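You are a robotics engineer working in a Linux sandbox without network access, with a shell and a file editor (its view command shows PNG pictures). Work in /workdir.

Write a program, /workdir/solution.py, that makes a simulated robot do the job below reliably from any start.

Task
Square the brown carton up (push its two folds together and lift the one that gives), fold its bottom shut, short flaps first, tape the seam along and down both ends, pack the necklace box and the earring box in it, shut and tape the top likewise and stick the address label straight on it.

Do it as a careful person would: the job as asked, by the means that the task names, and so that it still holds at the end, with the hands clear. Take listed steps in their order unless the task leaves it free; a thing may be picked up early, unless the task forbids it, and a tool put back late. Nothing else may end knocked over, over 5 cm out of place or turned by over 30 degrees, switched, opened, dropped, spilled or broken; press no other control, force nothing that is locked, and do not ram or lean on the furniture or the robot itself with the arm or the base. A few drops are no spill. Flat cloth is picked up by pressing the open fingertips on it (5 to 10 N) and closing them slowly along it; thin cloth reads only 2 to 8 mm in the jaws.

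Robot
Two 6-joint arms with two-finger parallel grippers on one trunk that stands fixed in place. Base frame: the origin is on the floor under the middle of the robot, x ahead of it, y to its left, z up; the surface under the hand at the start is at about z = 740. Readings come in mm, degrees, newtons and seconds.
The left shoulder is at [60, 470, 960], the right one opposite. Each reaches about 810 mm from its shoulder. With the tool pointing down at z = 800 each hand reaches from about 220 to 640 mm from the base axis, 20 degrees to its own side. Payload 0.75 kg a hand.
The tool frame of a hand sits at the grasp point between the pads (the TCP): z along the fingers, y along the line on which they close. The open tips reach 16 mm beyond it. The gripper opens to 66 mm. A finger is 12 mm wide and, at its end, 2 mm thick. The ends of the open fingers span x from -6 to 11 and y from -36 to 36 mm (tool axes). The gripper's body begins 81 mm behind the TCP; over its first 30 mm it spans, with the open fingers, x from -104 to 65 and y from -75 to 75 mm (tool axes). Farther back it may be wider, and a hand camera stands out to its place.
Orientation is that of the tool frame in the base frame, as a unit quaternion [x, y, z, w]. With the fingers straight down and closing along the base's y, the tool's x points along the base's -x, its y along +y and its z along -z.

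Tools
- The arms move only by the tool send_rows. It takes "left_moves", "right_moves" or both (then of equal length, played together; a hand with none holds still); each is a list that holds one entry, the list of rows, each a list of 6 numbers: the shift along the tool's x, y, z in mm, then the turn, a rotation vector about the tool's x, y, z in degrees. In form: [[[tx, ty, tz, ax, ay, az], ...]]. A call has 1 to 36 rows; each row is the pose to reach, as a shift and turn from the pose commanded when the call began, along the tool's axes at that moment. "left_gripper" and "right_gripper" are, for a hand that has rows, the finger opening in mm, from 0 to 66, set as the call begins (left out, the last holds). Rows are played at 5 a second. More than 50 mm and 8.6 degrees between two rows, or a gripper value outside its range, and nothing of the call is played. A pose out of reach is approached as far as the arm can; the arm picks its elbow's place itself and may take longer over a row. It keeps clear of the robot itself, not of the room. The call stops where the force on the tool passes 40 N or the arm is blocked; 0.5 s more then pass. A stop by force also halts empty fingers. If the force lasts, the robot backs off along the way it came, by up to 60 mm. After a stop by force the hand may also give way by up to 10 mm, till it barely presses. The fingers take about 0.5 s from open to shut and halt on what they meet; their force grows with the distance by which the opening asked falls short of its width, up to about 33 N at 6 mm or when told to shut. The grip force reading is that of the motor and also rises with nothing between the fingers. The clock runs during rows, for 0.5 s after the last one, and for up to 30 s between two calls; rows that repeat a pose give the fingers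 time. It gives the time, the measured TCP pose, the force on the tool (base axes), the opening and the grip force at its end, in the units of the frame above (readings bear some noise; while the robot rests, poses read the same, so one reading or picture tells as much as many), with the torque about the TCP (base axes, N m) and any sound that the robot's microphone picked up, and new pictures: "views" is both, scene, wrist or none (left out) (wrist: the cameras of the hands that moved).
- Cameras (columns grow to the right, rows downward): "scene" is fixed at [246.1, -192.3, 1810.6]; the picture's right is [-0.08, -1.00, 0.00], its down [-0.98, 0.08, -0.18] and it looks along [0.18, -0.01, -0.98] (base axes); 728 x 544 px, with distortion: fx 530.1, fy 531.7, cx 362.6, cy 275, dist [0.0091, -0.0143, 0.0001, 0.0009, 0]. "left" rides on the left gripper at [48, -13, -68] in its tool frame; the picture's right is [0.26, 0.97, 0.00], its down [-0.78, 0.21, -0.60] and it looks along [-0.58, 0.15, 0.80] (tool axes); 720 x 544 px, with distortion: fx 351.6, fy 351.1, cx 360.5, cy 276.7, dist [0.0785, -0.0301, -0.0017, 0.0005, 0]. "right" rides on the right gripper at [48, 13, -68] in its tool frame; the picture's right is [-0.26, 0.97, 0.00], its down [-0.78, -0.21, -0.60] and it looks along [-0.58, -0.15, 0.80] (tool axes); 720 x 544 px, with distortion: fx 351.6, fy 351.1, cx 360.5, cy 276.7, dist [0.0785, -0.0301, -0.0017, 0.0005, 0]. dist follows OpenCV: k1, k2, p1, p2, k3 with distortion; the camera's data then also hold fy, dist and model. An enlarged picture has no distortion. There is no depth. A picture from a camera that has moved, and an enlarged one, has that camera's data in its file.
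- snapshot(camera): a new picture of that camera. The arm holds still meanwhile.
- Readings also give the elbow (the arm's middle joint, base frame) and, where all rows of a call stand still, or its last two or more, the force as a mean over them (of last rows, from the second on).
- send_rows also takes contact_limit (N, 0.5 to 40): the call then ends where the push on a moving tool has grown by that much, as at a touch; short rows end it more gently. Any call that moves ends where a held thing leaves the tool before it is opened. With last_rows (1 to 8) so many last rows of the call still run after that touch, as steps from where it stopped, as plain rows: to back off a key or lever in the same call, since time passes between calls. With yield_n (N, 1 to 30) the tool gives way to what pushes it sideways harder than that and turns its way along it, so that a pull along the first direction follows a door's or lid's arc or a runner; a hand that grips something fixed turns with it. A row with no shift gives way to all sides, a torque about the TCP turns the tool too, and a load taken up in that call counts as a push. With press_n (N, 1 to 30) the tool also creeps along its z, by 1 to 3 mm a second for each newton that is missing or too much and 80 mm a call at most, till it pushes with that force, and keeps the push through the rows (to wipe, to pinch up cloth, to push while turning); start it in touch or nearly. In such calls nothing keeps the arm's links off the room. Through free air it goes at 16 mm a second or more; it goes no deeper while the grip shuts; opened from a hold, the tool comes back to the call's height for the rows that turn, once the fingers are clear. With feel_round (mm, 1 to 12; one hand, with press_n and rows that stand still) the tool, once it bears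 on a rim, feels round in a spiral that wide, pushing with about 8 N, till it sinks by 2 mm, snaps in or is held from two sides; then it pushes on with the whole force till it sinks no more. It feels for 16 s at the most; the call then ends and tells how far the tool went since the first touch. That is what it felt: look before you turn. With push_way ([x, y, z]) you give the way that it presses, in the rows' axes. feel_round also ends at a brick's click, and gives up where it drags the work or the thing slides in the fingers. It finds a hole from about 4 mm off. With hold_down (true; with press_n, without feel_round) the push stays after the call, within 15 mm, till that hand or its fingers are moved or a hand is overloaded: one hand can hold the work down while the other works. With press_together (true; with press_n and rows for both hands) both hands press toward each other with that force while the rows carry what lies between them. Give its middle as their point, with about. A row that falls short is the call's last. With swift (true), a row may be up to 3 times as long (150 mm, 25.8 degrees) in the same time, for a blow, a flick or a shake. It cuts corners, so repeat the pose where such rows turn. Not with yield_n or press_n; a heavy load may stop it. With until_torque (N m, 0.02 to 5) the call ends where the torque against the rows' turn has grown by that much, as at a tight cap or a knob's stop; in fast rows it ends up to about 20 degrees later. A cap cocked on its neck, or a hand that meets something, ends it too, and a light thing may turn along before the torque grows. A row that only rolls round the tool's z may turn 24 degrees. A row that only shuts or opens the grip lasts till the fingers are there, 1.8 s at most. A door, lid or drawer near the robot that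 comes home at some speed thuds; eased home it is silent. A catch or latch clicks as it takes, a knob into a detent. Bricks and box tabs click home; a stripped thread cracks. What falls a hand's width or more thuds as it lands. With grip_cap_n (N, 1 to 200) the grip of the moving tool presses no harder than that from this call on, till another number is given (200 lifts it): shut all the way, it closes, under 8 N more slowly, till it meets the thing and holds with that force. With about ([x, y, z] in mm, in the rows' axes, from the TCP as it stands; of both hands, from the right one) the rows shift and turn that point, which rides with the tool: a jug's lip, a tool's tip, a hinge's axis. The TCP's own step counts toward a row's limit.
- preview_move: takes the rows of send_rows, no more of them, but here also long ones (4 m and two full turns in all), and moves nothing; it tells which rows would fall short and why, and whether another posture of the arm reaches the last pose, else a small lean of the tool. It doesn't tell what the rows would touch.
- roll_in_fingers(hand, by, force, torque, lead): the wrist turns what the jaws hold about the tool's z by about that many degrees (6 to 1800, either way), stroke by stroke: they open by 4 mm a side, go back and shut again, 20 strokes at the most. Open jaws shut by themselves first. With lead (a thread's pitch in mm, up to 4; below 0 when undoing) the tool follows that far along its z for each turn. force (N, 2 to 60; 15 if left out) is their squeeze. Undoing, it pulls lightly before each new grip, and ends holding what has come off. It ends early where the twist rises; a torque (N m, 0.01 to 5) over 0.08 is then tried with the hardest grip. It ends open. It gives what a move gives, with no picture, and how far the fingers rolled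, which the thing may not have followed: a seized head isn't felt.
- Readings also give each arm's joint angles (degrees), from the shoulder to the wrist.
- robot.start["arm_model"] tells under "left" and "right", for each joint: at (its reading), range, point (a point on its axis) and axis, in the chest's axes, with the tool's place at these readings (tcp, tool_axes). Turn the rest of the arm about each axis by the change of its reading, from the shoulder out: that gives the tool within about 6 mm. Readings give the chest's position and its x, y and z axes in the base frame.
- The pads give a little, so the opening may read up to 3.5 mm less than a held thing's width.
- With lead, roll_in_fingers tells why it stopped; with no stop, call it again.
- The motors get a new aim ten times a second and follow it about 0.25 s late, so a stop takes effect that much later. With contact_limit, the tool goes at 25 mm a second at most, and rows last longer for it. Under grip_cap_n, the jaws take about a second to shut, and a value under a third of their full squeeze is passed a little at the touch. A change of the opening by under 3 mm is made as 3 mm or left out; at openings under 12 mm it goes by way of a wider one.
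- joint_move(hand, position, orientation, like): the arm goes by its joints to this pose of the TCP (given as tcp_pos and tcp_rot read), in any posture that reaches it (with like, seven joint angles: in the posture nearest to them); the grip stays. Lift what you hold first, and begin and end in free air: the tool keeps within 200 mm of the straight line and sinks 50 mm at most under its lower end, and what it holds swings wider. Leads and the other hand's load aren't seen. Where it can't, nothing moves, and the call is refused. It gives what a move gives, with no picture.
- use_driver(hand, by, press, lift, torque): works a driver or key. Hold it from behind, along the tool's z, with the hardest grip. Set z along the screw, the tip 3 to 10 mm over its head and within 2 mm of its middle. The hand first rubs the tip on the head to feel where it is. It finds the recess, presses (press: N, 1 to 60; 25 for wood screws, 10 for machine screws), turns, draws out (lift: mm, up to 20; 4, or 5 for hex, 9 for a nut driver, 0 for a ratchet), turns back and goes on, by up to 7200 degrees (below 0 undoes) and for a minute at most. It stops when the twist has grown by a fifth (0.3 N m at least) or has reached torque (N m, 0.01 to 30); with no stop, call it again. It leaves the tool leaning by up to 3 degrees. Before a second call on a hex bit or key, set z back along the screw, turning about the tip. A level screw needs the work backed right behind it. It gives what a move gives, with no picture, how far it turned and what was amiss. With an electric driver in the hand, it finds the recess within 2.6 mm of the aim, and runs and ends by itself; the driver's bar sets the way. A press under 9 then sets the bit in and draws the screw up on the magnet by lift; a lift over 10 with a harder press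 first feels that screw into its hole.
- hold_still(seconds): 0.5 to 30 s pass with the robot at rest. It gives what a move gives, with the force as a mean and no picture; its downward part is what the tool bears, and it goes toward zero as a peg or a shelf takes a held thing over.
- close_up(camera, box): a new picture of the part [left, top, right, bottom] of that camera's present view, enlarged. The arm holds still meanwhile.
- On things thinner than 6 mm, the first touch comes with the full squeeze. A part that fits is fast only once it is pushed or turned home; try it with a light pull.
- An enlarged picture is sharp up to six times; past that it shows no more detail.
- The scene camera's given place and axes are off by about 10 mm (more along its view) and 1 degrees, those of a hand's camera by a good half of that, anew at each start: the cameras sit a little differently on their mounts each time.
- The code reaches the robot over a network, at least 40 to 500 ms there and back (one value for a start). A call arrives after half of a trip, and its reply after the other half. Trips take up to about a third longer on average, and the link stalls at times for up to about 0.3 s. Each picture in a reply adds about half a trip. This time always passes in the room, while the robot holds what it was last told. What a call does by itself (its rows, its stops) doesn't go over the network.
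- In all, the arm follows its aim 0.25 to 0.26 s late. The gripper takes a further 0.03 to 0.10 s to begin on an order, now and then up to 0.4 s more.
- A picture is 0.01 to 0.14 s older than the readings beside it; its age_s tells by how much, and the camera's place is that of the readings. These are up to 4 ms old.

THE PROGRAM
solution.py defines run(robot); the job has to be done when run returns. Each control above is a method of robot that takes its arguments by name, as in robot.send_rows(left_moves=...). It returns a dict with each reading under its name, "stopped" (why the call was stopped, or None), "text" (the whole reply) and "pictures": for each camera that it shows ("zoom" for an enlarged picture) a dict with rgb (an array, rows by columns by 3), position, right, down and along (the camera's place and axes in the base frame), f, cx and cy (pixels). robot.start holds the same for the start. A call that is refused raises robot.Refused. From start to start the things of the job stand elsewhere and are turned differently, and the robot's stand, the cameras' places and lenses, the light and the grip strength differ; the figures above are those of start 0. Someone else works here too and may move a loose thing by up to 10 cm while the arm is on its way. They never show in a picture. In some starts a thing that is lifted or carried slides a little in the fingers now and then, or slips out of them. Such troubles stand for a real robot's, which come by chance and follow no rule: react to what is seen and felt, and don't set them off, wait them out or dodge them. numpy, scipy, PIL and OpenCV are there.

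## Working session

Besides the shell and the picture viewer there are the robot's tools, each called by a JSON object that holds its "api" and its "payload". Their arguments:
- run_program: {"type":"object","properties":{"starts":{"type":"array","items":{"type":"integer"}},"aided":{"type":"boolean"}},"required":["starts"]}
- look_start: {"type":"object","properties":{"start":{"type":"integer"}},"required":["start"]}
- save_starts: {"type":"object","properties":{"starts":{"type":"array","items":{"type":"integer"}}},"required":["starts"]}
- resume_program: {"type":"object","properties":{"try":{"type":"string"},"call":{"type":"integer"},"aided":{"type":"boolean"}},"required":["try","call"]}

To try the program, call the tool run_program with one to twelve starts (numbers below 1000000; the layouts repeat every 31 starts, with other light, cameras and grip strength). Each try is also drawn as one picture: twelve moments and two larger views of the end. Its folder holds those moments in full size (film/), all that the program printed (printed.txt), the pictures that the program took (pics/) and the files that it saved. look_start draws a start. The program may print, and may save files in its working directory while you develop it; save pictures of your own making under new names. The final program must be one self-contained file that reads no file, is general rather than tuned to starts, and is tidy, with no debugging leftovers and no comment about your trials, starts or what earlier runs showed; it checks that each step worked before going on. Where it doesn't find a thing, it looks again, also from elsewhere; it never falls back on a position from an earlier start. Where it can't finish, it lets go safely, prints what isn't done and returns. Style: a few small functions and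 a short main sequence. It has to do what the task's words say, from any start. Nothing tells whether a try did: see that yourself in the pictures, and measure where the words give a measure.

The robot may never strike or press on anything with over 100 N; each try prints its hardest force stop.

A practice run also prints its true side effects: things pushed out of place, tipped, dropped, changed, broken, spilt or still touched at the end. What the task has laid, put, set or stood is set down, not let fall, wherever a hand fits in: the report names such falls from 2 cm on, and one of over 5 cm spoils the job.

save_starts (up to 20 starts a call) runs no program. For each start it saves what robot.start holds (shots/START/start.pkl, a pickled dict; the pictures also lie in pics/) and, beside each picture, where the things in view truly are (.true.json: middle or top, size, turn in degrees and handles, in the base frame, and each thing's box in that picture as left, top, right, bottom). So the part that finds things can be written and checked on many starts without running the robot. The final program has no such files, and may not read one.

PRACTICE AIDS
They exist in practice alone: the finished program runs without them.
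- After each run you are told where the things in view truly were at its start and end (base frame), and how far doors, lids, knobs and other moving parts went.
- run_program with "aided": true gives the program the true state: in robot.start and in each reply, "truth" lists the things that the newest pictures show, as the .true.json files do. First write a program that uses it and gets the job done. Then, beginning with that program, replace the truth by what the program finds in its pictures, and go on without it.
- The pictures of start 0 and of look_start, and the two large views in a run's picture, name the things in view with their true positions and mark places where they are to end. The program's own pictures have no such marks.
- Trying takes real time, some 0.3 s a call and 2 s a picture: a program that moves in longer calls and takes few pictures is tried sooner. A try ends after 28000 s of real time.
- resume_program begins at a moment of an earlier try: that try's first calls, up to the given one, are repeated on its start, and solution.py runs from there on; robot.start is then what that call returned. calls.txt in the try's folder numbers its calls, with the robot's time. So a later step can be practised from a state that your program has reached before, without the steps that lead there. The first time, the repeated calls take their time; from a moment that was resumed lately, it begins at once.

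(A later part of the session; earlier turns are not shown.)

{"api": "run_program", "payload": {"starts": [17,19,24,12,0,21,9,11,5,16,1,27], "aided": true}}

```text
start 17: the program ran to its end; ended at 1604 s after 783 calls; force stops 0; side effects: none; picture: runs/100_start17/film.png
truly, at the start (base frame, mm): brown carton middle [387.0, -117.0, 742.0], turned -78.0 degrees; necklace box middle [365.0, 91.0, 755.0], turned -97.0 degrees; brown carton inside top [343.0, -126.0, 818.0], turned -78.0 degrees; earring box middle [361.0, 182.0, 757.0], turned 154.0 degrees; address label middle [528.0, 178.0, 815.0], turned -67.0 degrees; brown carton left bottom flap middle [297.0, -105.0, 748.0], turned to 0.0 degrees (shut 90.0, open 0.0); brown carton left wall middle [380.0, -87.0, 748.0], turned to 2.0 degrees (shut 90.0, open 0.0); brown carton front bottom flap middle [300.0, -135.0, 742.0], turned to 0.0 degrees (shut 90.0, open 0.0); brown carton left top flap middle [463.0, -69.0, 748.0], turned to 0.0 degrees (shut 90.0, open 0.0); brown carton front top flap middle [474.0, -98.0, 742.0], turned to 0.0 degrees (shut 90.0, open 0.0); brown carton back bottom flap middle [331.0, -282.0, 751.0], turned to 0.0 degrees (shut 90.0, open 0.0); brown carton back wall middle [418.0, -263.0, 751.0], turned to 178.0 degrees (shut 90.0, open 0.0); brown carton back top flap middle [505.0, -245.0, 751.0], turned to 0.0 degrees (shut 90.0, open 0.0); label feeder middle [563.0, 192.0, 777.0], turned -67.0 degrees; duster middle [386.0, 452.0, 760.0], its own corners [[372.0, 471.0, 741.0], [335.0, 380.0, 746.0], [440.0, 390.0, 741.0], [442.0, 562.0, 741.0]], 18% lying open; red tape gun middle [483.0, -457.0, 769.0], turned 9.0 degrees
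truly, at the end (base frame, mm): brown carton middle [484.0, 19.0, 792.0], turned -50.0 degrees; address label middle [456.0, -9.0, 845.0], turned -140.0 degrees
truly, parts that move: brown carton left bottom flap turns from 90 (shut) to 0 (open) degrees: 0 at the start, 0 to 159.3 on the way, 89.7 at the end; brown carton left wall turns from 90 (shut) to 0 (open) degrees: 2 at the start, 2 to 135 on the way, 88.4 at the end; brown carton front bottom flap turns from 90 (shut) to 0 (open) degrees: 0 at the start, -2.4 to 90.6 on the way, 90 at the end; brown carton left top flap turns from 90 (shut) to 0 (open) degrees: 0 at the start, 0 to 155.2 on the way, 94.1 at the end; brown carton front top flap turns from 90 (shut) to 0 (open) degrees: 0 at the start, -38.4 to 90.5 on the way, 90.4 at the end; brown carton back bottom flap turns from 90 (shut) to 0 (open) degrees: 0 at the start, -4.4 to 90.5 on the way, 90 at the end; brown carton back wall turns from 90 (shut) to 0 (open) degrees: 178 at the start, 45 to 178 on the way, 91.6 at the end; brown carton back top flap turns from 90 (shut) to 0 (open) degrees: 0 at the start, -39.6 to 90.4 on the way, 90.3 at the end
  STOP 518s call 271 stopped in row 2 (right hand): the held thing left the tool; the commanded pose is now the
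ALL STEPS RAN
calls 783 robot s 1602 real s 2060 cpu 133 MB 402

start 19: the program ran to its end; ended at 2706 s after 1343 calls; force stops 0; side effects: none; picture: runs/100_start19/film.png
truly, at the start (base frame, mm): brown carton middle [422.0, -102.0, 742.0], turned -84.0 degrees; necklace box middle [368.0, 105.0, 755.0], turned -17.0 degrees; brown carton inside top [378.0, -107.0, 818.0], turned -84.0 degrees; earring box middle [487.0, 103.0, 757.0], turned -18.0 degrees; address label middle [574.0, 158.0, 815.0], turned -79.0 degrees; brown carton left bottom flap middle [335.0, -81.0, 748.0], turned to 0.0 degrees (shut 90.0, open 0.0); brown carton front bottom flap middle [334.0, -112.0, 742.0], turned to 0.0 degrees (shut 90.0, open 0.0); brown carton back bottom flap middle [350.0, -261.0, 751.0], turned to 0.0 degrees (shut 90.0, open 0.0); brown carton left wall middle [419.0, -72.0, 748.0], turned to 2.0 degrees (shut 90.0, open 0.0); brown carton back wall middle [438.0, -251.0, 751.0], turned to 178.0 degrees (shut 90.0, open 0.0); brown carton left top flap middle [503.0, -63.0, 748.0], turned to 0.0 degrees (shut 90.0, open 0.0); brown carton front top flap middle [511.0, -93.0, 742.0], turned to 0.0 degrees (shut 90.0, open 0.0); brown carton back top flap middle [526.0, -242.0, 751.0], turned to 0.0 degrees (shut 90.0, open 0.0); label feeder middle [611.0, 165.0, 777.0], turned -79.0 degrees; red tape gun middle [484.0, -421.0, 769.0], turned -1.0 degrees; duster middle [436.0, 452.0, 760.0], its own corners [[422.0, 471.0, 741.0], [385.0, 380.0, 746.0], [490.0, 390.0, 741.0], [492.0, 562.0, 741.0]], 18% lying open
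truly, at the end (base frame, mm): brown carton middle [436.0, 21.0, 792.0], turned -49.0 degrees; address label middle [404.0, -11.0, 845.0], turned -139.0 degrees
truly, parts that move: brown carton left bottom flap turns from 90 (shut) to 0 (open) degrees: 0 at the start, 0 to 160.2 on the way, 89.7 at the end; brown carton front bottom flap turns from 90 (shut) to 0 (open) degrees: 0 at the start, -2.2 to 90.7 on the way, 90 at the end; brown carton back bottom flap turns from 90 (shut) to 0 (open) degrees: 0 at the start, -4 to 90.8 on the way, 90 at the end; brown carton left wall turns from 90 (shut) to 0 (open) degrees: 2 at the start, 2 to 135 on the way, 87.6 at the end; brown carton back wall turns from 90 (shut) to 0 (open) degrees: 178 at the start, 45 to 178 on the way, 92.4 at the end; brown carton left top flap turns from 90 (shut) to 0 (open) degrees: 0 at the start, 0 to 143.9 on the way, 90 at the end; brown carton front top flap turns from 90 (shut) to 0 (open) degrees: 0 at the start, -37.5 to 90.4 on the way, 90.3 at the end; brown carton back top flap turns from 90 (shut) to 0 (open) degrees: 0 at the start, -38.6 to 90.4 on the way, 90.3 at the end
  STOP 495s call 278 stopped in row 2 (right hand): the held thing left the tool; the commanded pose is now the
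  call 378 ['shut_and_tape', 'tape_far_half']
Trying again: the tape does not hold the flaps.
  call 477 ['shut_and_tape', 'tape_far_half']
Trying again: the tape does not hold the flaps.
  call 598 ['shut_and_tape', 'tape_far_half']
Trying again: the tape does not hold the flaps.
  STOP 1862s call 932 stopped in row 2 (right hand): the held thing left the tool; the commanded pose is now the
  call 1030 ['shut_top', 'shut_and_tape', 'tape_far_half']
Trying again: the tape does not hold the flaps.
  SHORT 2168s call 1068 ["left hand out of reach, approached as far as the arm can: row 12 (row 12: the arm can't take that pose from this posture; short by 19.0 mm and 6.0 deg"]
  call 1149 ['shut_top', 'shut_and_tape', 'tape_far_half']
Trying again: the tape does not hold the flaps.
ALL STEPS RAN
calls 1343 robot s 2704 real s 3583 cpu 206 MB 397

start 24: the program ran to its end; ended at 1946 s after 918 calls; force stops 0; side effects: none; picture: runs/100_start24/film.png
truly, at the start (base frame, mm): brown carton middle [406.0, -10.0, 742.0], turned -68.0 degrees; necklace box middle [398.0, 215.0, 755.0], turned 90.0 degrees; brown carton inside top [365.0, -26.0, 818.0], turned -68.0 degrees; earring box middle [417.0, 301.0, 757.0], turned -179.0 degrees; address label middle [543.0, 224.0, 815.0], turned -76.0 degrees; brown carton left bottom flap middle [316.0, -13.0, 748.0], turned to 0.0 degrees (shut 90.0, open 0.0); label feeder middle [580.0, 233.0, 777.0], turned -76.0 degrees; brown carton front bottom flap middle [324.0, -43.0, 742.0], turned to 0.0 degrees (shut 90.0, open 0.0); brown carton left wall middle [395.0, 18.0, 748.0], turned to 2.0 degrees (shut 90.0, open 0.0); brown carton back bottom flap middle [379.0, -182.0, 751.0], turned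 to 0.0 degrees (shut 90.0, open 0.0); brown carton left top flap middle [474.0, 49.0, 748.0], turned to 0.0 degrees (shut 90.0, open 0.0); brown carton back wall middle [462.0, -149.0, 751.0], turned to 178.0 degrees (shut 90.0, open 0.0); duster middle [386.0, 502.0, 760.0], its own corners [[372.0, 521.0, 741.0], [335.0, 430.0, 746.0], [440.0, 440.0, 741.0], [442.0, 612.0, 741.0]], 18% lying open; brown carton front top flap middle [489.0, 23.0, 742.0], turned to 0.0 degrees (shut 90.0, open 0.0); brown carton back top flap middle [544.0, -117.0, 751.0], turned to 0.0 degrees (shut 90.0, open 0.0)
truly, at the end (base frame, mm): brown carton middle [459.0, 16.0, 792.0], turned -51.0 degrees; address label middle [432.0, -8.0, 845.0], turned -140.0 degrees
truly, parts that move: brown carton left bottom flap turns from 90 (shut) to 0 (open) degrees: 0 at the start, 0 to 158.5 on the way, 89.7 at the end; brown carton front bottom flap turns from 90 (shut) to 0 (open) degrees: 0 at the start, -2.2 to 90.6 on the way, 90 at the end; brown carton left wall turns from 90 (shut) to 0 (open) degrees: 2 at the start, 2 to 135 on the way, 88.5 at the end; brown carton back bottom flap turns from 90 (shut) to 0 (open) degrees: 0 at the start, -3.9 to 90.7 on the way, 90 at the end; brown carton left top flap turns from 90 (shut) to 0 (open) degrees: 0 at the start, 0 to 160 on the way, 97.3 at the end; brown carton back wall turns from 90 (shut) to 0 (open) degrees: 178 at the start, 45 to 178 on the way, 91.5 at the end; brown carton front top flap turns from 90 (shut) to 0 (open) degrees: 0 at the start, -39.1 to 90.6 on the way, 90.5 at the end; brown carton back top flap turns from 90 (shut) to 0 (open) degrees: 0 at the start, -36.5 to 90.5 on the way, 90.3 at the end
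  STOP 498s call 246 stopped in row 2 (right hand): the held thing left the tool; the commanded pose is now the
  call 398 ['shut_and_tape']
Trying again: a part of the seam has no tape.
  STOP 1536s call 720 stopped in row 2 (right hand): the held thing left the tool; the commanded pose is now the
ALL STEPS RAN
calls 918 robot s 1942 real s 2488 cpu 155 MB 397

start 12: the program ran to its end; ended at 1624 s after 846 calls; force stops 1, the hardest at 40 N; side effects: none; picture: runs/100_start12/film.png
truly, at the start (base frame, mm): brown carton middle [502.0, -131.0, 742.0], turned -117.0 degrees; necklace box middle [397.0, 148.0, 755.0], turned 124.0 degrees; brown carton inside top [462.0, -111.0, 818.0], turned -117.0 degrees; earring box middle [541.0, 213.0, 757.0], turned -92.0 degrees; address label middle [605.0, 92.0, 815.0], turned -95.0 degrees; brown carton back bottom flap middle [356.0, -225.0, 751.0], turned to 0.0 degrees (shut 90.0, open 0.0); brown carton front bottom flap middle [423.0, -91.0, 742.0], turned to 0.0 degrees (shut 90.0, open 0.0); brown carton left bottom flap middle [440.0, -66.0, 748.0], turned to 0.0 degrees (shut 90.0, open 0.0); brown carton back wall middle [435.0, -265.0, 751.0], turned to 178.0 degrees (shut 90.0, open 0.0); brown carton left wall middle [516.0, -104.0, 748.0], turned to 2.0 degrees (shut 90.0, open 0.0); duster middle [435.0, 452.0, 760.0], its own corners [[422.0, 471.0, 741.0], [384.0, 380.0, 746.0], [490.0, 391.0, 741.0], [491.0, 562.0, 741.0]], 18% lying open; label feeder middle [643.0, 89.0, 777.0], turned -95.0 degrees; brown carton back top flap middle [514.0, -305.0, 751.0], turned to 0.0 degrees (shut 90.0, open 0.0); brown carton left top flap middle [592.0, -142.0, 748.0],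 turned to 0.0 degrees (shut 90.0, open 0.0); brown carton front top flap middle [582.0, -171.0, 742.0], turned to 0.0 degrees (shut 90.0, open 0.0)
truly, at the end (base frame, mm): brown carton middle [461.0, 11.0, 792.0], turned -50.0 degrees; address label middle [435.0, -20.0, 845.0], turned -140.0 degrees
truly, parts that move: brown carton back bottom flap turns from 90 (shut) to 0 (open) degrees: 0 at the start, -3.4 to 90.6 on the way, 90 at the end; brown carton front bottom flap turns from 90 (shut) to 0 (open) degrees: 0 at the start, -2.3 to 90.5 on the way, 90 at the end; brown carton left bottom flap turns from 90 (shut) to 0 (open) degrees: 0 at the start, 0 to 157 on the way, 89.7 at the end; brown carton back wall turns from 90 (shut) to 0 (open) degrees: 178 at the start, 45 to 178 on the way, 92.3 at the end; brown carton left wall turns from 90 (shut) to 0 (open) degrees: 2 at the start, 2 to 135 on the way, 87.7 at the end; brown carton back top flap turns from 90 (shut) to 0 (open) degrees: 0 at the start, -36.9 to 90.4 on the way, 90.2 at the end; brown carton left top flap turns from 90 (shut) to 0 (open) degrees: 0 at the start, 0 to 160.9 on the way, 97.5 at the end; brown carton front top flap turns from 90 (shut) to 0 (open) degrees: 0 at the start, -39.7 to 90.5 on the way, 90.4 at the end
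  STOP 316s call 182 stopped in row 1 (right hand): the force on the tool passed its limit at 40 N (the reading
  call 184 ['go', 'follow', 'follow', 'play']
Trying again: stopped in row 1 (right hand): the force on the tool passed its limit at 40 N (the readings are from after the stop).
  SHORT 331s call 195 ["left hand out of reach, approached as far as the arm can: row 12 (row 12: the arm can't take that pose from this posture; short by 11.0 mm and 4.0 deg"]
  STOP 577s call 313 stopped in row 2 (right hand): the held thing left the tool; the commanded pose is now the
ALL STEPS RAN
calls 846 robot s 1622 real s 2175 cpu 185 MB 653

start 0: the program ran to its end; ended at 1828 s after 858 calls; force stops 0; side effects: none; picture: runs/100_start0/film.png
truly, at the start (base frame, mm): brown carton middle [374.0, -156.0, 742.0], turned -81.0 degrees; necklace box middle [393.0, 24.0, 755.0], turned 120.0 degrees; brown carton inside top [330.0, -163.0, 818.0], turned -81.0 degrees; earring box middle [369.0, 173.0, 757.0], turned 145.0 degrees; address label middle [564.0, 72.0, 815.0], turned -60.0 degrees; brown carton left bottom flap middle [285.0, -140.0, 748.0], turned to 0.0 degrees (shut 90.0, open 0.0); brown carton left wall middle [369.0, -126.0, 748.0], turned to 2.0 degrees (shut 90.0, open 0.0); brown carton front bottom flap middle [286.0, -170.0, 742.0], turned to 0.0 degrees (shut 90.0, open 0.0); brown carton left top flap middle [453.0, -113.0, 748.0], turned to 0.0 degrees (shut 90.0, open 0.0); brown carton front top flap middle [461.0, -142.0, 742.0], turned to 0.0 degrees (shut 90.0, open 0.0); brown carton back bottom flap middle [310.0, -318.0, 751.0], turned to 0.0 degrees (shut 90.0, open 0.0); brown carton back wall middle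 [398.0, -304.0, 751.0], turned to 178.0 degrees (shut 90.0, open 0.0); brown carton back top flap middle [485.0, -290.0, 751.0], turned to 0.0 degrees (shut 90.0, open 0.0); label feeder middle [597.0, 91.0, 777.0], turned -60.0 degrees; duster middle [386.0, 402.0, 760.0], its own corners [[372.0, 421.0, 741.0], [335.0, 330.0, 746.0], [440.0, 340.0, 741.0], [442.0, 512.0, 741.0]], 18% lying open
truly, at the end (base frame, mm): brown carton middle [475.0, -25.0, 792.0], turned -60.0 degrees; address label middle [442.0, -43.0, 845.0], turned -150.0 degrees
truly, parts that move: brown carton left bottom flap turns from 90 (shut) to 0 (open) degrees: 0 at the start, 0 to 158.5 on the way, 89.7 at the end; brown carton left wall turns from 90 (shut) to 0 (open) degrees: 2 at the start, 2 to 135 on the way, 87.9 at the end; brown carton front bottom flap turns from 90 (shut) to 0 (open) degrees: 0 at the start, -2.2 to 90.5 on the way, 90 at the end; brown carton left top flap turns from 90 (shut) to 0 (open) degrees: 0 at the start, 0 to 156.7 on the way, 90 at the end; brown carton front top flap turns from 90 (shut) to 0 (open) degrees: 0 at the start, -38.3 to 90.3 on the way, 90.3 at the end; brown carton back bottom flap turns from 90 (shut) to 0 (open) degrees: 0 at the start, -4.2 to 90.6 on the way, 90 at the end; brown carton back wall turns from 90 (shut) to 0 (open) degrees: 178 at the start, 45 to 178 on the way, 92.1 at the end; brown carton back top flap turns from 90 (shut) to 0 (open) degrees: 0 at the start, -38.4 to 90.4 on the way, 90.2 at the end
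  STOP 584s call 294 stopped in row 1 (right hand): the held thing left the tool; the commanded pose is now the
  STOP 1322s call 624 stopped in row 2 (right hand): the held thing left the tool; the commanded pose is now the
  call 756 ['peel_label', 'engage', 'travel', 'route']
Trying again: the left arm has no free way.
ALL STEPS RAN
calls 858 robot s 1825 real s 2299 cpu 163 MB 397

start 21: the program ran to its end; ended at 2012 s after 837 calls; force stops 0; side effects: none; picture: runs/100_start21/film.png
truly, at the start (base frame, mm): brown carton middle [447.0, -250.0, 742.0], turned -85.0 degrees; necklace box middle [397.0, -26.0, 755.0], turned 73.0 degrees; brown carton inside top [403.0, -254.0, 818.0], turned -85.0 degrees; earring box middle [521.0, 131.0, 757.0], turned 166.0 degrees; address label middle [522.0, -11.0, 815.0], turned -103.0 degrees; brown carton left bottom flap middle [360.0, -228.0, 748.0], turned to 0.0 degrees (shut 90.0, open 0.0); brown carton front bottom flap middle [359.0, -258.0, 742.0], turned to 0.0 degrees (shut 90.0, open 0.0); brown carton left wall middle [445.0, -220.0, 748.0], turned to 2.0 degrees (shut 90.0, open 0.0); brown carton back bottom flap middle [373.0, -407.0, 751.0], turned to 0.0 degrees (shut 90.0, open 0.0); brown carton back wall middle [462.0, -399.0, 751.0], turned to 178.0 degrees (shut 90.0, open 0.0); brown carton left top flap middle [529.0, -212.0, 748.0], turned to 0.0 degrees (shut 90.0, open 0.0); brown carton front top flap middle [536.0, -241.0, 742.0], turned to 0.0 degrees (shut 90.0, open 0.0); label feeder middle [559.0, -19.0, 777.0], turned -103.0 degrees; brown carton back top flap middle [550.0, -391.0, 751.0], turned to 0.0 degrees (shut 90.0, open 0.0)
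truly, at the end (base frame, mm): brown carton middle [430.0, 0.0, 792.0], turned -50.0 degrees; address label middle [399.0, -25.0, 845.0], turned -139.0 degrees
truly, parts that move: brown carton left bottom flap turns from 90 (shut) to 0 (open) degrees: 0 at the start, 0 to 158.6 on the way, 89.7 at the end; brown carton front bottom flap turns from 90 (shut) to 0 (open) degrees: 0 at the start, -2.3 to 90.8 on the way, 90 at the end; brown carton left wall turns from 90 (shut) to 0 (open) degrees: 2 at the start, 2 to 135 on the way, 89.6 at the end; brown carton back bottom flap turns from 90 (shut) to 0 (open) degrees: 0 at the start, -3.5 to 90.8 on the way, 90 at the end; brown carton back wall turns from 90 (shut) to 0 (open) degrees: 178 at the start, 45 to 178 on the way, 90.4 at the end; brown carton left top flap turns from 90 (shut) to 0 (open) degrees: 0 at the start, 0 to 159.3 on the way, 96.7 at the end; brown carton front top flap turns from 90 (shut) to 0 (open) degrees: 0 at the start, -37.9 to 90.7 on the way, 90.6 at the end; brown carton back top flap turns from 90 (shut) to 0 (open) degrees: 0 at the start, -37.1 to 90.7 on the way, 90.5 at the end
  STOP 672s call 285 stopped in row 1 (right hand): the held thing left the tool; the commanded pose is now the
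  call 507 ['pack_boxes', 'pack_item', 'pick_item']
Trying again: the necklace box has moved.
ALL STEPS RAN
calls 837 robot s 2006 real s 2426 cpu 150 MB 397

start 9: the program ran to its end; ended at 1824 s after 800 calls; force stops 0; side effects: none; picture: runs/100_start9/film.png
truly, at the start (base frame, mm): brown carton middle [569.0, -182.0, 742.0], turned -143.0 degrees; necklace box middle [382.0, 223.0, 755.0], turned 133.0 degrees; brown carton inside top [542.0, -147.0, 818.0], turned -143.0 degrees; earring box middle [421.0, 62.0, 757.0], turned -75.0 degrees; address label middle [602.0, 90.0, 815.0], turned -97.0 degrees; brown carton back bottom flap middle [395.0, -200.0, 751.0], turned to 0.0 degrees (shut 90.0, open 0.0); brown carton right bottom flap middle [374.0, -221.0, 744.0], turned to -0.0 degrees (shut 90.0, open 0.0); brown carton back wall middle [448.0, -272.0, 751.0], turned to 178.0 degrees (shut 90.0, open 0.0); brown carton back top flap middle [501.0, -343.0, 751.0], turned to 0.0 degrees (shut 90.0, open 0.0); brown carton front bottom flap middle [516.0, -111.0, 742.0], turned to 0.0 degrees (shut 90.0, open 0.0); brown carton left bottom flap middle [542.0, -96.0, 748.0], turned to 0.0 degrees (shut 90.0, open 0.0); brown carton left wall middle [593.0, -165.0, 748.0], turned to 2.0 degrees (shut 90.0, open 0.0); brown carton front top flap middle [622.0, -254.0, 742.0], turned to 0.0 degrees (shut 90.0, open 0.0); brown carton left top flap middle [643.0, -233.0, 748.0], turned to 0.0 degrees (shut 90.0, open 0.0); label feeder middle [640.0, 85.0, 777.0], turned -97.0 degrees; duster middle [436.0, 402.0, 760.0], its own corners [[422.0, 421.0, 741.0], [385.0, 330.0, 746.0], [490.0, 340.0, 741.0], [492.0, 512.0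, 741.0]], 18% lying open
truly, at the end (base frame, mm): brown carton middle [459.0, 17.0, 792.0], turned -52.0 degrees; address label middle [425.0, -6.0, 845.0], turned -142.0 degrees
truly, parts that move: brown carton back bottom flap turns from 90 (shut) to 0 (open) degrees: 0 at the start, -3.6 to 90.7 on the way, 90 at the end; brown carton right bottom flap turns from 90 (shut) to 0 (open) degrees: -0 at the start, -0 to 159.9 on the way, 89.7 at the end; brown carton back wall turns from 90 (shut) to 0 (open) degrees: 178 at the start, 45 to 178 on the way, 91.3 at the end; brown carton back top flap turns from 90 (shut) to 0 (open) degrees: 0 at the start, -37.1 to 90.5 on the way, 90.3 at the end; brown carton front bottom flap turns from 90 (shut) to 0 (open) degrees: 0 at the start, -2.3 to 90.6 on the way, 90 at the end; brown carton left bottom flap turns from 90 (shut) to 0 (open) degrees: 0 at the start, 0 to 159.2 on the way, 89.7 at the end; brown carton left wall turns from 90 (shut) to 0 (open) degrees: 2 at the start, 2 to 135 on the way, 88.7 at the end; brown carton front top flap turns from 90 (shut) to 0 (open) degrees: 0 at the start, -41.3 to 90.6 on the way, 90.5 at the end
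  STOP 1395s call 611 stopped in row 2 (right hand): the held thing left the tool; the commanded pose is now the
ALL STEPS RAN
calls 800 robot s 1819 real s 2217 cpu 136 MB 397

start 11: the program ran to its end; ended at 1501 s after 764 calls; force stops 0; side effects: none; picture: runs/100_start11/film.png
truly, at the start (base frame, mm): brown carton middle [473.0, -54.0, 742.0], turned -85.0 degrees; necklace box middle [465.0, 184.0, 755.0], turned 28.0 degrees; brown carton inside top [429.0, -58.0, 818.0], turned -85.0 degrees; earring box middle [421.0, 330.0, 757.0], turned 130.0 degrees; address label middle [647.0, 123.0, 815.0], turned -95.0 degrees; brown carton left bottom flap middle [386.0, -32.0, 748.0], turned to 0.0 degrees (shut 90.0, open 0.0); brown carton front bottom flap middle [385.0, -62.0, 742.0], turned to 0.0 degrees (shut 90.0, open 0.0); brown carton back bottom flap middle [399.0, -211.0, 751.0], turned to 0.0 degrees (shut 90.0, open 0.0); brown carton left wall middle [470.0, -24.0, 748.0], turned to 2.0 degrees (shut 90.0, open 0.0); brown carton back wall middle [487.0, -203.0, 751.0], turned to 178.0 degrees (shut 90.0, open 0.0); brown carton left top flap middle [555.0, -16.0, 748.0], turned to 0.0 degrees (shut 90.0, open 0.0); brown carton front top flap middle [562.0, -46.0, 742.0], turned to 0.0 degrees (shut 90.0, open 0.0); brown carton back top flap middle [576.0, -195.0, 751.0], turned to 0.0 degrees (shut 90.0, open 0.0)
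truly, at the end (base frame, mm): brown carton middle [479.0, 16.0, 792.0], turned -48.0 degrees; address label middle [451.0, -13.0, 845.0], turned -138.0 degrees
truly, parts that move: brown carton left bottom flap turns from 90 (shut) to 0 (open) degrees: 0 at the start, 0 to 156.5 on the way, 89.7 at the end; brown carton front bottom flap turns from 90 (shut) to 0 (open) degrees: 0 at the start, -2.2 to 90.4 on the way, 90 at the end; brown carton back bottom flap turns from 90 (shut) to 0 (open) degrees: 0 at the start, -3.1 to 90.4 on the way, 90 at the end; brown carton left wall turns from 90 (shut) to 0 (open) degrees: 2 at the start, 2 to 135 on the way, 87.6 at the end; brown carton back wall turns from 90 (shut) to 0 (open) degrees: 178 at the start, 45 to 178 on the way, 92.4 at the end; brown carton left top flap turns from 90 (shut) to 0 (open) degrees: 0 at the start, 0 to 159.9 on the way, 97.2 at the end; brown carton front top flap turns from 90 (shut) to 0 (open) degrees: 0 at the start, -37 to 90.5 on the way, 90.4 at the end; brown carton back top flap turns from 90 (shut) to 0 (open) degrees: 0 at the start, -37.9 to 90.4 on the way, 90.3 at the end
  STOP 490s call 257 stopped in row 2 (right hand): the held thing left the tool; the commanded pose is now the
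  STOP 1118s call 564 stopped in row 2 (right hand): the held thing left the tool; the commanded pose is now the
ALL STEPS RAN
calls 764 robot s 1499 real s 1937 cpu 134 MB 397

start 5: the program ran to its end; ended at 1806 s after 807 calls; force stops 0; side effects: none; picture: runs/100_start5/film.png
truly, at the start (base frame, mm): brown carton middle [398.0, -178.0, 742.0], turned -6.0 degrees; necklace box middle [366.0, 75.0, 755.0], turned -66.0 degrees; brown carton inside top [394.0, -222.0, 818.0], turned -6.0 degrees; earring box middle [459.0, 254.0, 757.0], turned 141.0 degrees; address label middle [482.0, 121.0, 815.0], turned -94.0 degrees; brown carton left wall middle [368.0, -175.0, 748.0], turned to 2.0 degrees (shut 90.0, open 0.0); brown carton left bottom flap middle [360.0, -259.0, 748.0], turned to 0.0 degrees (shut 90.0, open 0.0); brown carton left top flap middle [377.0, -90.0, 748.0], turned to 0.0 degrees (shut 90.0, open 0.0); brown carton front bottom flap middle [389.0, -266.0, 742.0], turned to 0.0 degrees (shut 90.0, open 0.0); brown carton front top flap middle [408.0, -89.0, 742.0], turned to 0.0 degrees (shut 90.0, open 0.0); label feeder middle [520.0, 118.0, 777.0], turned -94.0 degrees; brown carton back wall middle [547.0, -193.0, 751.0], turned to 178.0 degrees (shut 90.0, open 0.0); brown carton back bottom flap middle [538.0, -282.0, 751.0], turned to 0.0 degrees (shut 90.0, open 0.0); brown carton back top flap middle [557.0, -105.0, 751.0], turned to 0.0 degrees (shut 90.0, open 0.0); duster middle [386.0, 452.0, 760.0], its own corners [[372.0, 471.0, 741.0], [335.0, 380.0, 746.0], [440.0, 390.0, 741.0], [442.0, 562.0, 741.0]], 18% lying open
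truly, at the end (base frame, mm): brown carton middle [456.0, 8.0, 792.0], turned -51.0 degrees; address label middle [424.0, -21.0, 845.0], turned -142.0 degrees
truly, parts that move: brown carton left wall turns from 90 (shut) to 0 (open) degrees: 2 at the start, 2 to 135 on the way, 87.6 at the end; brown carton left bottom flap turns from 90 (shut) to 0 (open) degrees: 0 at the start, 0 to 159.5 on the way, 89.7 at the end; brown carton left top flap turns from 90 (shut) to 0 (open) degrees: 0 at the start, 0 to 144.1 on the way, 90 at the end; brown carton front bottom flap turns from 90 (shut) to 0 (open) degrees: 0 at the start, -2.3 to 90.5 on the way, 90 at the end; brown carton front top flap turns from 90 (shut) to 0 (open) degrees: 0 at the start, -39.4 to 90.3 on the way, 90.3 at the end; brown carton back wall turns from 90 (shut) to 0 (open) degrees: 178 at the start, 45 to 178 on the way, 92.4 at the end; brown carton back bottom flap turns from 90 (shut) to 0 (open) degrees: 0 at the start, -3.8 to 90.6 on the way, 90 at the end; brown carton back top flap turns from 90 (shut) to 0 (open) degrees: 0 at the start, -36.9 to 90.3 on the way, 90.2 at the end
ALL STEPS RAN
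calls 807 robot s 1802 real s 2314 cpu 139 MB 402

start 16: the program ran to its end; ended at 1622 s after 782 calls; force stops 0; side effects: none; picture: runs/100_start16/film.png
truly, at the start (base frame, mm): brown carton middle [406.0, -79.0, 742.0], turned -67.0 degrees; necklace box middle [359.0, 101.0, 755.0], turned 90.0 degrees; brown carton inside top [365.0, -96.0, 818.0], turned -67.0 degrees; earring box middle [500.0, 202.0, 757.0], turned -149.0 degrees; address label middle [607.0, 109.0, 815.0], turned -55.0 degrees; brown carton left bottom flap middle [316.0, -85.0, 748.0], turned to 0.0 degrees (shut 90.0, open 0.0); brown carton front bottom flap middle [324.0, -114.0, 742.0], turned to 0.0 degrees (shut 90.0, open 0.0); brown carton left wall middle [394.0, -51.0, 748.0], turned to 2.0 degrees (shut 90.0, open 0.0); brown carton back bottom flap middle [383.0, -251.0, 751.0], turned to 0.0 degrees (shut 90.0, open 0.0); brown carton left top flap middle [472.0, -17.0, 748.0], turned to 0.0 degrees (shut 90.0, open 0.0); brown carton back wall middle [465.0, -216.0, 751.0], turned to 178.0 degrees (shut 90.0, open 0.0); label feeder middle [638.0, 131.0, 777.0], turned -55.0 degrees; brown carton front top flap middle [487.0, -43.0, 742.0], turned to 0.0 degrees (shut 90.0, open 0.0); brown carton back top flap middle [546.0, -181.0, 751.0], turned to 0.0 degrees (shut 90.0, open 0.0); duster middle [436.0, 502.0, 760.0], its own corners [[422.0, 521.0, 741.0], [385.0, 430.0, 746.0], [490.0, 440.0, 741.0], [492.0, 612.0, 741.0]], 18% lying open
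truly, at the end (base frame, mm): brown carton middle [463.0, 22.0, 792.0], turned -51.0 degrees; address label middle [434.0, -3.0, 845.0], turned -140.0 degrees
truly, parts that move: brown carton left bottom flap turns from 90 (shut) to 0 (open) degrees: 0 at the start, 0 to 160.6 on the way, 89.7 at the end; brown carton front bottom flap turns from 90 (shut) to 0 (open) degrees: 0 at the start, -2.2 to 90.6 on the way, 90 at the end; brown carton left wall turns from 90 (shut) to 0 (open) degrees: 2 at the start, 2 to 135 on the way, 88.2 at the end; brown carton back bottom flap turns from 90 (shut) to 0 (open) degrees: 0 at the start, -4 to 90.6 on the way, 90 at the end; brown carton left top flap turns from 90 (shut) to 0 (open) degrees: 0 at the start, 0 to 160.5 on the way, 97.4 at the end; brown carton back wall turns from 90 (shut) to 0 (open) degrees: 178 at the start, 45 to 178 on the way, 91.8 at the end; brown carton front top flap turns from 90 (shut) to 0 (open) degrees: 0 at the start, -36.6 to 90.5 on the way, 90.4 at the end; brown carton back top flap turns from 90 (shut) to 0 (open) degrees: 0 at the start, -39.8 to 90.4 on the way, 90.3 at the end
  STOP 551s call 281 stopped in row 2 (right hand): the held thing left the tool; the commanded pose is now the
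ALL STEPS RAN
calls 782 robot s 1620 real s 2063 cpu 133 MB 401

start 1: the program ran to its end; ended at 2066 s after 1085 calls; force stops 1, the hardest at 40 N; side effects: none; picture: runs/100_start1/film.png
truly, at the start (base frame, mm): brown carton middle [491.0, -74.0, 742.0], turned -79.0 degrees; necklace box middle [311.0, 116.0, 755.0], turned -21.0 degrees; brown carton inside top [447.0, -83.0, 818.0], turned -79.0 degrees; earring box middle [447.0, 111.0, 757.0], turned 6.0 degrees; address label middle [578.0, 132.0, 815.0], turned -65.0 degrees; brown carton left bottom flap middle [402.0, -61.0, 748.0], turned to 0.0 degrees (shut 90.0, open 0.0); brown carton front bottom flap middle [404.0, -91.0, 742.0], turned to 0.0 degrees (shut 90.0, open 0.0); brown carton left wall middle [485.0, -44.0, 748.0], turned to 2.0 degrees (shut 90.0, open 0.0); brown carton back bottom flap middle [433.0, -238.0, 751.0], turned to 0.0 degrees (shut 90.0, open 0.0); brown carton back wall middle [520.0, -221.0, 751.0], turned to 178.0 degrees (shut 90.0, open 0.0); brown carton left top flap middle [568.0, -28.0, 748.0], turned to 0.0 degrees (shut 90.0, open 0.0); brown carton front top flap middle [578.0, -57.0, 742.0], turned to 0.0 degrees (shut 90.0, open 0.0); brown carton back top flap middle [607.0, -204.0, 751.0], turned to 0.0 degrees (shut 90.0, open 0.0); duster middle [386.0, 452.0, 760.0], its own corners [[372.0, 471.0, 741.0], [335.0, 380.0, 746.0], [440.0, 390.0, 741.0], [442.0, 562.0, 741.0]], 18% lying open; label feeder middle [612.0, 148.0, 777.0], turned -65.0 degrees; red tape gun middle [435.0, -432.0, 769.0], turned 17.0 degrees
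truly, at the end (base frame, mm): brown carton middle [450.0, 12.0, 792.0], turned -51.0 degrees; address label middle [417.0, -15.0, 845.0], turned -140.0 degrees
truly, parts that move: brown carton left bottom flap turns from 90 (shut) to 0 (open) degrees: 0 at the start, 0 to 158 on the way, 89.7 at the end; brown carton front bottom flap turns from 90 (shut) to 0 (open) degrees: 0 at the start, -2.2 to 90.5 on the way, 90 at the end; brown carton left wall turns from 90 (shut) to 0 (open) degrees: 2 at the start, 2 to 135 on the way, 87.7 at the end; brown carton back bottom flap turns from 90 (shut) to 0 (open) degrees: 0 at the start, -4 to 90.6 on the way, 90 at the end; brown carton back wall turns from 90 (shut) to 0 (open) degrees: 178 at the start, 45 to 178 on the way, 92.3 at the end; brown carton left top flap turns from 90 (shut) to 0 (open) degrees: 0 at the start, 0 to 143.9 on the way, 90.3 at the end; brown carton front top flap turns from 90 (shut) to 0 (open) degrees: 0 at the start, -37 to 90.4 on the way, 90.3 at the end; brown carton back top flap turns from 90 (shut) to 0 (open) degrees: 0 at the start, -37.8 to 90.5 on the way, 90.3 at the end
  STOP 703s call 355 stopped in row 21 (right hand): the held thing left the tool; the commanded pose is now th
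  call 357 ['go', 'follow', 'follow', 'play']
Trying again: stopped in row 21 (right hand): the held thing left the tool.
  STOP 996s call 502 stopped in row 11 (right hand): the held thing left the tool; the commanded pose is now th
  call 504 ['go', 'follow', 'follow', 'play']
Trying again: stopped in row 11 (right hand): the held thing left the tool.
  STOP 1065s call 540 stopped in row 6 (right hand): the force on the tool passed its limit at 40 N (the reading
  call 542 ['go', 'follow', 'follow', 'play']
Trying again: stopped in row 6 (right hand): the force on the tool passed its limit at 40 N (the readings are from after the stop).
  SHORT 1161s call 597 ["left hand out of reach, approached as far as the arm can: row 7 (row 7: the arm can't take that pose from this posture; short by 10.0 mm and 1.0 degre"]
  SHORT 1246s call 636 ["right hand out of reach, approached as far as the arm can: row 22 (row 22: the arm can't take that pose from this posture; short by 8.0 mm and 3.0 deg"]
  SHORT 1246s call 637 ["right hand out of reach, approached as far as the arm can: row 1 (row 1: the arm can't take that pose from this posture; short by 22.0 mm and 5.0 degr"]
  call 700 ['pack_boxes', 'pack_item', 'pick_item']
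Trying again: the necklace box has moved.
  call 754 ['pack_boxes', 'pack_item', 'pick_item']
Trying again: the necklace box has moved.
ALL STEPS RAN
calls 1085 robot s 2064 real s 2634 cpu 235 MB 696

start 27: the program ran to its end; ended at 1558 s after 769 calls; force stops 0; side effects: none; picture: runs/100_start27/film.png
truly, at the start (base frame, mm): brown carton middle [416.0, -67.0, 742.0], turned -83.0 degrees; necklace box middle [344.0, 121.0, 755.0], turned 130.0 degrees; brown carton inside top [372.0, -73.0, 818.0], turned -83.0 degrees; earring box middle [309.0, 247.0, 757.0], turned 113.0 degrees; address label middle [514.0, 252.0, 815.0], turned -120.0 degrees; brown carton left bottom flap middle [328.0, -48.0, 748.0], turned to 0.0 degrees (shut 90.0, open 0.0); brown carton front bottom flap middle [328.0, -79.0, 742.0], turned to 0.0 degrees (shut 90.0, open 0.0); brown carton left wall middle [412.0, -37.0, 748.0], turned to 2.0 degrees (shut 90.0, open 0.0); brown carton back bottom flap middle [348.0, -227.0, 751.0], turned to 0.0 degrees (shut 90.0, open 0.0); label feeder middle [547.0, 233.0, 777.0], turned -120.0 degrees; brown carton left top flap middle [497.0, -26.0, 748.0], turned to 0.0 degrees (shut 90.0, open 0.0); brown carton back wall middle [436.0, -216.0, 751.0], turned to 178.0 degrees (shut 90.0, open 0.0); brown carton front top flap middle [504.0, -56.0, 742.0], turned to 0.0 degrees (shut 90.0, open 0.0); brown carton back top flap middle [524.0, -204.0, 751.0], turned to 0.0 degrees (shut 90.0, open 0.0); duster middle [385.0, 552.0, 760.0], its own corners [[372.0, 571.0, 741.0], [334.0, 480.0, 746.0], [440.0, 491.0, 741.0], [441.0, 662.0, 741.0]], 18% lying open; carton leaflet middle [697.0, -99.0,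 873.0], turned -81.0 degrees
truly, at the end (base frame, mm): brown carton middle [464.0, 24.0, 792.0], turned -51.0 degrees; address label middle [434.0, -1.0, 845.0], turned -140.0 degrees
truly, parts that move: brown carton left bottom flap turns from 90 (shut) to 0 (open) degrees: 0 at the start, 0 to 160.4 on the way, 89.7 at the end; brown carton front bottom flap turns from 90 (shut) to 0 (open) degrees: 0 at the start, -2.4 to 90.6 on the way, 90 at the end; brown carton left wall turns from 90 (shut) to 0 (open) degrees: 2 at the start, 2 to 135 on the way, 87.9 at the end; brown carton back bottom flap turns from 90 (shut) to 0 (open) degrees: 0 at the start, -4 to 90.6 on the way, 90 at the end; brown carton left top flap turns from 90 (shut) to 0 (open) degrees: 0 at the start, 0 to 162.5 on the way, 97 at the end; brown carton back wall turns from 90 (shut) to 0 (open) degrees: 178 at the start, 45 to 178 on the way, 92.1 at the end; brown carton front top flap turns from 90 (shut) to 0 (open) degrees: 0 at the start, -34.7 to 90.5 on the way, 90.4 at the end; brown carton back top flap turns from 90 (shut) to 0 (open) degrees: 0 at the start, -39.6 to 90.4 on the way, 90.3 at the end
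  STOP 469s call 246 stopped in row 1 (right hand): the held thing left the tool; the commanded pose is now the
  STOP 509s call 263 stopped in row 2 (right hand): the held thing left the tool; the commanded pose is now the
  SHORT 1521s call 751 ["left hand out of reach, approached as far as the arm can: row 5 (row 5: the arm can't take that pose from this posture; short by 11.0 mm and 3.0 degre"]
ALL STEPS RAN
calls 769 robot s 1556 real s 2021 cpu 132 MB 401
```

```bash
cd /workdir; for k in 17 19 24 12 0 21 9 11 5 16 1 27; do echo "== $k $(grep -o 'calib.*miss [0-9.]*' runs/100_start$k/log.txt) $(grep -o 'felt \S* \S*' runs/100_start$k/log.txt | tail -1) sq:$(grep -c ' sq ' runs/100_start$k/log.txt) | $(grep -o 'clasp [0-9]* gap.*' runs/100_start$k/log.txt | sed 's/clasp //; s/gap //; s/slack //' | tr '\n' ';')"; done; grep -h calib runs/100_start{19,12}/log.txt | cut -c1-520; python3 dev/tp.py 100
```

```text
== 17 calib rrrrrrrrllllllllls miss 0.14 felt -1.7 -0.4 sq:2 | 1 0.0 0.1;4 0.0 -0.3;1 0.0 -0.3;1 0.0 -0.1;9 0.0 -0.2;1 0.0 -0.3;
== 19 calib rrrrrrrrllllllllls miss 0.11 felt -0.6 1.1 sq:2 | 1 0.0 0.6;4 0.0 0.4;1 0.0 0.6;1 0.0 0.7;4 0.0 0.4;1 0.0 0.3;1 0.0 0.6;4 0.0 -0.3;1 0.0 -0.1;1 0.0 -0.0;9 0.0 -0.4;1 0.0 -0.6;1 0.0 -0.5;4 0.0 -0.8;1 0.0 -0.6;
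== 24 calib rrrrrrrrllllllllls miss 0.14 felt -0.5 -1.3 sq:2 | 1 0.0 1.4;1 -1.4 0.2;4 -1.4 0.1;1 -1.4 0.0;1 0.0 0.5;9 0.0 0.1;1 0.0 -0.0;
== 12 calib rrrrrrrrllllllllls miss 0.16 felt -0.7 -2.6 sq:2 | 1 0.0 1.0;4 0.0 1.2;1 0.0 1.2;1 0.0 0.0;9 0.0 -0.2;1 0.0 -0.3;
== 0 calib rrrrrrrrllllllllls miss 0.08 felt 0.8 -0.3 sq:2 | 1 0.0 1.4;1 -1.4 0.1;4 -1.4 0.1;1 -1.4 0.1;1 0.0 0.4;9 0.0 -0.0;1 0.0 -0.1;1 0.0 -0.7;4 0.0 -1.4;1 0.0 -0.8;
== 21 calib rrrrrrrrllllllllls miss 0.09 felt -0.5 -0.5 sq:2 | 1 0.0 0.8;4 0.0 -0.0;1 0.0 0.2;1 0.0 0.5;9 0.0 -0.1;1 0.0 -0.1;
== 9 calib rrrrrrrrllllllllls miss 0.09 felt -0.1 0.2 sq:2 | 1 0.0 1.4;1 -1.4 0.1;4 -1.4 0.2;1 -1.4 0.0;1 0.0 0.3;9 0.0 -0.2;1 0.0 -0.3;
== 11 calib rrrrrrrrllllllllls miss 0.11 felt -1.6 -0.7 sq:2 | 1 0.0 0.2;4 0.0 -0.3;1 0.0 -0.1;1 0.0 -0.5;9 0.0 -0.5;1 0.0 -0.7;
== 5 calib rrrrrrrrllllllllls miss 0.09 felt 0.5 -0.6 sq:2 | 1 0.0 2.1;1 -2.1 0.1;4 -2.1 -0.3;1 -2.1 -0.1;1 0.0 0.4;9 0.0 0.4;1 0.0 0.3;
== 16 calib rrrrrrrrllllllllls miss 0.10 felt 0.1 -0.3 sq:2 | 1 0.0 0.4;4 0.0 0.4;1 0.0 0.4;1 0.0 0.8;9 0.0 0.5;1 0.0 0.7;
== 1 calib rrrrrrrrllllllllls miss 0.10 felt -0.1 0.2 sq:2 | 1 0.0 1.3;1 -1.3 -0.0;4 -1.3 0.0;1 -1.3 -0.0;1 0.0 1.3;1 -1.3 0.1;4 -1.3 -0.7;1 -1.3 -0.8;1 0.0 -0.6;9 0.0 -0.2;1 0.0 -0.4;
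== 27 calib rrrrrrrrllllllllls miss 0.12 felt -0.7 -0.1 sq:2 | 1 0.0 0.5;4 0.0 0.1;1 0.0 0.1;1 0.0 0.4;9 0.0 -1.1;1 0.0 -1.1;
67 147s     calib rrrrrrrrllllllllls miss 0.11 [ 834.2 -136.   873. ] [-0.7, 3.37, 3.39, -0.31, 0.4, -1.82, -0.09, 0.09, 3.02, 0.64, 0.37, 0.11, 2.72, -0.01, -0.18, 0.03] [-0.9, -0.83, -6.42, -0.09, -0.14, -0.15, 0.22, -0.56, 2.99, -2.38, -1.06, -0.12, -2.55, -0.01, 0.14, -0.07] [array([ 2.7, -2.4, 11.7,  0.5,  0.4,  0.4])] moved [1.0, 0.4, 0.7, 0.3, 0.9, 0.4, 0.7, 0.9, 0.9, 1.1, 1.1, 0.9, 0.5, 0.9, 0.9, 0.9, 0.7]
67 148s     calib rrrrrrrrllllllllls miss 0.16 [ 813.2 -135.7  873. ] [1.99, 2.09, 1.5, 0.47, -0.35, -0.56, 0.24, -0.3, 3.71, -0.92, -0.69, -0.1, 4.85, -0.05, -0.36, 0.1] [1.1, 6.48, 5.58, 0.43, -0.24, -2.1, 0.32, 0.46, 4.72, 0.59, -2.43, 0.12, -5.0, 0.07, 0.55, -0.37] [array([-3. ,  2.1, -7.1,  0.1, -0. , -0.4])] moved [1.3, 0.5, 0.8, 0.6, 1.3, 0.8, 0.9, 1.2, 1.1, 1.3, 0.9, 0.6, 0.2, 0.9, 0.8, 1.0, 0.8]
 0  319 s3 F [7,10 t4 s0.8 e5,0,-6] T1(-2) T0(3) T2(3) W1(-4) W2(-3)
 0  377 s3 N [0,12 t6 s1.6 e-4,7,-5] W0(-2) W2(0) T0(6) T1(3) T3(2)
 0  634 s6 F [0,0 t-0 s0.5 e-8,0,-13] [11,8 t2 s1.2 e2,0,-5] T1(-1) T0(0) T2(-9) W1(-2) W2(-3)
 0  697 s6 N [7,11 t4 s1.4 e-3,6,-5] W1(-1) W2(0) T1(5) T1(2) T3(3)
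 1  320 s3 F !stopped in row
 1  400 s3 F [0,0 t-0 s0.3 e-3,1,-2] [3,9 t4 s1.1 e0,1,6] T1(3) T0(2) T3(-2) W1(-2) W1(-3)
 1  465 s3 N [7,7 t2 s1.3 e-3,5,6] W0(0) W2(1) T1(6) T1(2) T3(2) !stopped in row
 1  896 s6 F [0,0 t-0 s0.4 e-1,2,-4] [4,10 t6 s1.1 e3,2,7] T1(0) T0(0) T3(0) W1(-1) W3(-4)
 1  958 s6 N [3,13 t6 s1.3 e-5,8,6] W1(1) W2(2) T1(7) T1(2) T3(3)
11  267 s3 F [-2,8 t4 s1.3 e-4,4,-5] T1(6) T1(3) T2(3) W1(-5) W2(-5)
11  326 s3 N [4,12 t5 s2.2 e0,13,-3] W0(0) W2(0) T1(1) T0(1) T3(3)
11  574 s6 F [-3,7 t3 s1.3 e-4,5,-6] T1(4) T0(5) T2(5) W1(-1) W3(-3)
11  638 s6 N [3,10 t4 s2.2 e-1,12,-5] W1(1) W2(1) T1(2) T0(2) T4(2)
12  338 s3 F [0,0 t-0 s0.5 e-7,-2,-11] [6,8 t5 s1.2 e-3,-3,-2] T1(2) T0(2) T3(1) W1(-3) W2(-4)
12  402 s3 N [6,12 t6 s1.3 e-2,3,-3] W0(-2) W2(0) T1(6) T1(2) T3(1)
12  651 s6 F [0,0 t-0 s0.4 e-7,-2,-9] [7,7 t3 s1.2 e-3,-1,-2] T1(2) T0(2) T2(2) W1(-2) W2(-4)
12  721 s6 N [6,10 t6 s1.3 e-2,4,-2] W1(0) W2(3) T1(5) T0(3) T3(2)
16  291 s3 F [0,0 t-0 s0.4 e-4,1,-7] [0,9 t5 s1.1 e-5,2,2] T1(6) T1(4) T2(-2) W1(-1) W2(-4)
16  355 s3 N [5,12 t7 s1.4 e-1,5,2] W0(0) W2(0) T1(5) T0(2) T3(1)
16  602 s6 F [0,0 t-0 s0.4 e-5,2,-6] [1,8 t5 s1.2 e-4,2,2] T1(5) T0(2) T3(-2) W1(-1) W2(-3)
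16  663 s6 N [3,13 t7 s1.2 e-4,5,4] W1(1) W2(-1) T1(8) T0(2) T2(2)
17  296 s3 F [0,11 t5 s1.2 e-2,8,-4] T1(4) T0(4) T2(-3) W1(-2) W2(-3)
17  353 s3 N [3,14 t6 s2.1 e-2,15,-3] W0(-2) W2(0) T1(4) T1(4) T3(4)
17  603 s6 F [14,8 t3 s1.1 e5,8,-6] T0(-3) T1(2) T2(-9) W1(-4) W1(-5)
17  660 s6 N [10,12 t5 s1.9 e-1,13,-4] W1(-2) W2(0) T1(5) T0(2) T4(2)
19  303 s3 F [4,3 t-6 s1.1 e-2,-1,2] T0(5) T0(5) T0(-1) T0(2) T0(2) T0(-3) T0(0) T0(0) T0(-19) W0(-11) W0(-11) W0(-10) W0(-12) W0(-7) W0(-4) !the tape does 
19  400 s3 F [9,2 t-6 s1.1 e-2,-1,2] T0(4) T0(4) T0(-3) T0(1) T0(0) T0(-5) T0(-1) T0(-4) T0(-7) T0(0) T0(-12) W0(-4) W0(-2) W0(-5) W0(-3) W0(-5) W0(-3) !the tape does 
19  520 s3 F [20,-12 t-7 s0.9 e7,-1,6] T0(-4) T0(2) T0(-3) T0(-1) T0(2) T0(-6) T0(-3) T0(-6) T0(1) T0(-11) W0(-4) W0(4) W0(-5) W0(2) W0(-7) W0(2) !the tape does 
19  641 s3 F [13,7 t4 s1.3 e9,-1,3] T0(-5) T1(3) T3(-3) W1(-2) W2(-3)
19  699 s3 N [3,14 t3 s2.3 e-3,4,9] W0(0) W2(1) T1(10) T1(3) T4(2)
19  957 s6 F [3,9 t-1 s1.0 e0,0,3] T0(2) T0(2) T0(0) T0(1) T0(2) T0(-4) T0(0) T0(0) T0(-6) W0(-5) W0(-3) W0(-6) W0(-4) W0(-6) W0(-5) !the tape does 
19 1075 s6 F [-5,4 t-2 s0.9 e-7,-1,4] T0(7) T0(2) T0(-1) T0(3) T0(3) T0(-2) T0(2) T0(2) T0(-3) W0(-5) W0(-5) W0(-6) W0(-7) W0(-7) W0(-8) !the tape does 
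19 1169 s6 F [13,7 t-2 s1.0 e10,-1,5] T0(-6) T1(2) T2(-3) W1(-4) W1(-5)
19 1224 s6 N [12,2 t4 s2.1 e3,2,3] W1(1) W2(1) T0(6) T1(2) T3(3)
21  295 s3 F [-1,4 t3 s1.2 e-3,-3,1] T1(5) T0(5) T3(4) W1(-2) W2(-3)
21  353 s3 N [3,8 t5 s2.1 e-2,0,1] W0(1) W2(0) T1(4) T0(4) T4(4)
21  648 s6 F [-6,4 t3 s1.0 e-5,-2,1] T1(5) T1(3) T3(3) W1(-1) W3(-4)
21  710 s6 N [-3,9 t4 s1.8 e-4,0,4] W1(-2) W2(-1) T1(6) T1(2) T3(2)
24  271 s3 F [4,12 t9 s0.9 e-3,-1,-8] T1(5) T0(4) T2(2) W1(-3) W1(-5)
24  329 s3 N [2,16 t8 s1.7 e-4,6,-8] W0(0) W2(-1) T1(8) T0(2) T0(2) T0(2) T0(2) T0(2) T1(2) T0(2) T2(2) bare48. bare-48. !a part of the 
24  428 s3 F [0,9 t8 s0.9 e-3,-2,-8] T1(5) T0(5) T1(3) T2(-1) W1(-2) W2(-4)
24  473 s3 N [0,13 t7 s1.6 e-4,5,-8] W0(1) W2(0) T1(7) T0(3) T4(2)
24  730 s6 F [0,0 t-0 s0.7 e-1,-2,-13] [5,7 t4 s1.2 e2,-1,-7] T1(-3) T0(2) T2(2) W1(-2) W2(-2)
24  797 s6 N [-2,9 t6 s1.6 e-5,4,-8] W1(0) W2(0) T1(6) T0(2) T4(2)
27  273 s3 F [2,6 t4 s1.1 e-1,0,-2] T1(4) T0(4) T2(4) W1(-1) W2(-2)
27  332 s3 N [4,10 t4 s2.1 e-1,2,0] W0(-1) W2(0) T1(5) T0(5) T3(4)
27  584 s6 F [14,8 t4 s1.3 e11,-1,0] T0(-6) T1(1) T2(-9) W1(-4) W2(-3)
27  643 s6 N [6,9 t6 s2.0 e1,2,0] W1(-1) W2(-1) T1(3) T1(3) T3(2)
 5  309 s3 F [11,8 t3 s1.2 e8,-1,-1] T0(-3) T1(2) T2(1) W1(-4) W2(-2)
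 5  366 s3 N [3,9 t6 s2.0 e-2,4,-2] W0(0) W2(0) T1(6) T1(2) T4(2)
 5  623 s6 F [10,6 t4 s1.1 e7,0,-1] T0(-3) T1(2) T3(1) W1(-4) W1(-5)
 5  682 s6 N [2,8 t7 s1.9 e-2,5,-1] W1(-2) W2(0) T1(5) T1(2) T3(2)
 9  310 s3 F [-3,8 t6 s1.2 e-5,0,1] T1(8) T1(4) T2(3) W1(-2) W2(-3)
 9  366 s3 N [3,11 t7 s2.1 e-4,6,1] W0(1) W2(1) T1(6) T0(3) T4(2)
 9  621 s6 F [-4,3 t4 s1.2 e-2,-1,0] T1(3) T0(3) T3(3) W1(-2) W2(-6)
 9  680 s6 N [1,7 t6 s2.0 e0,2,0] W1(1) W2(1) T1(7) T0(2) T4(2)
```

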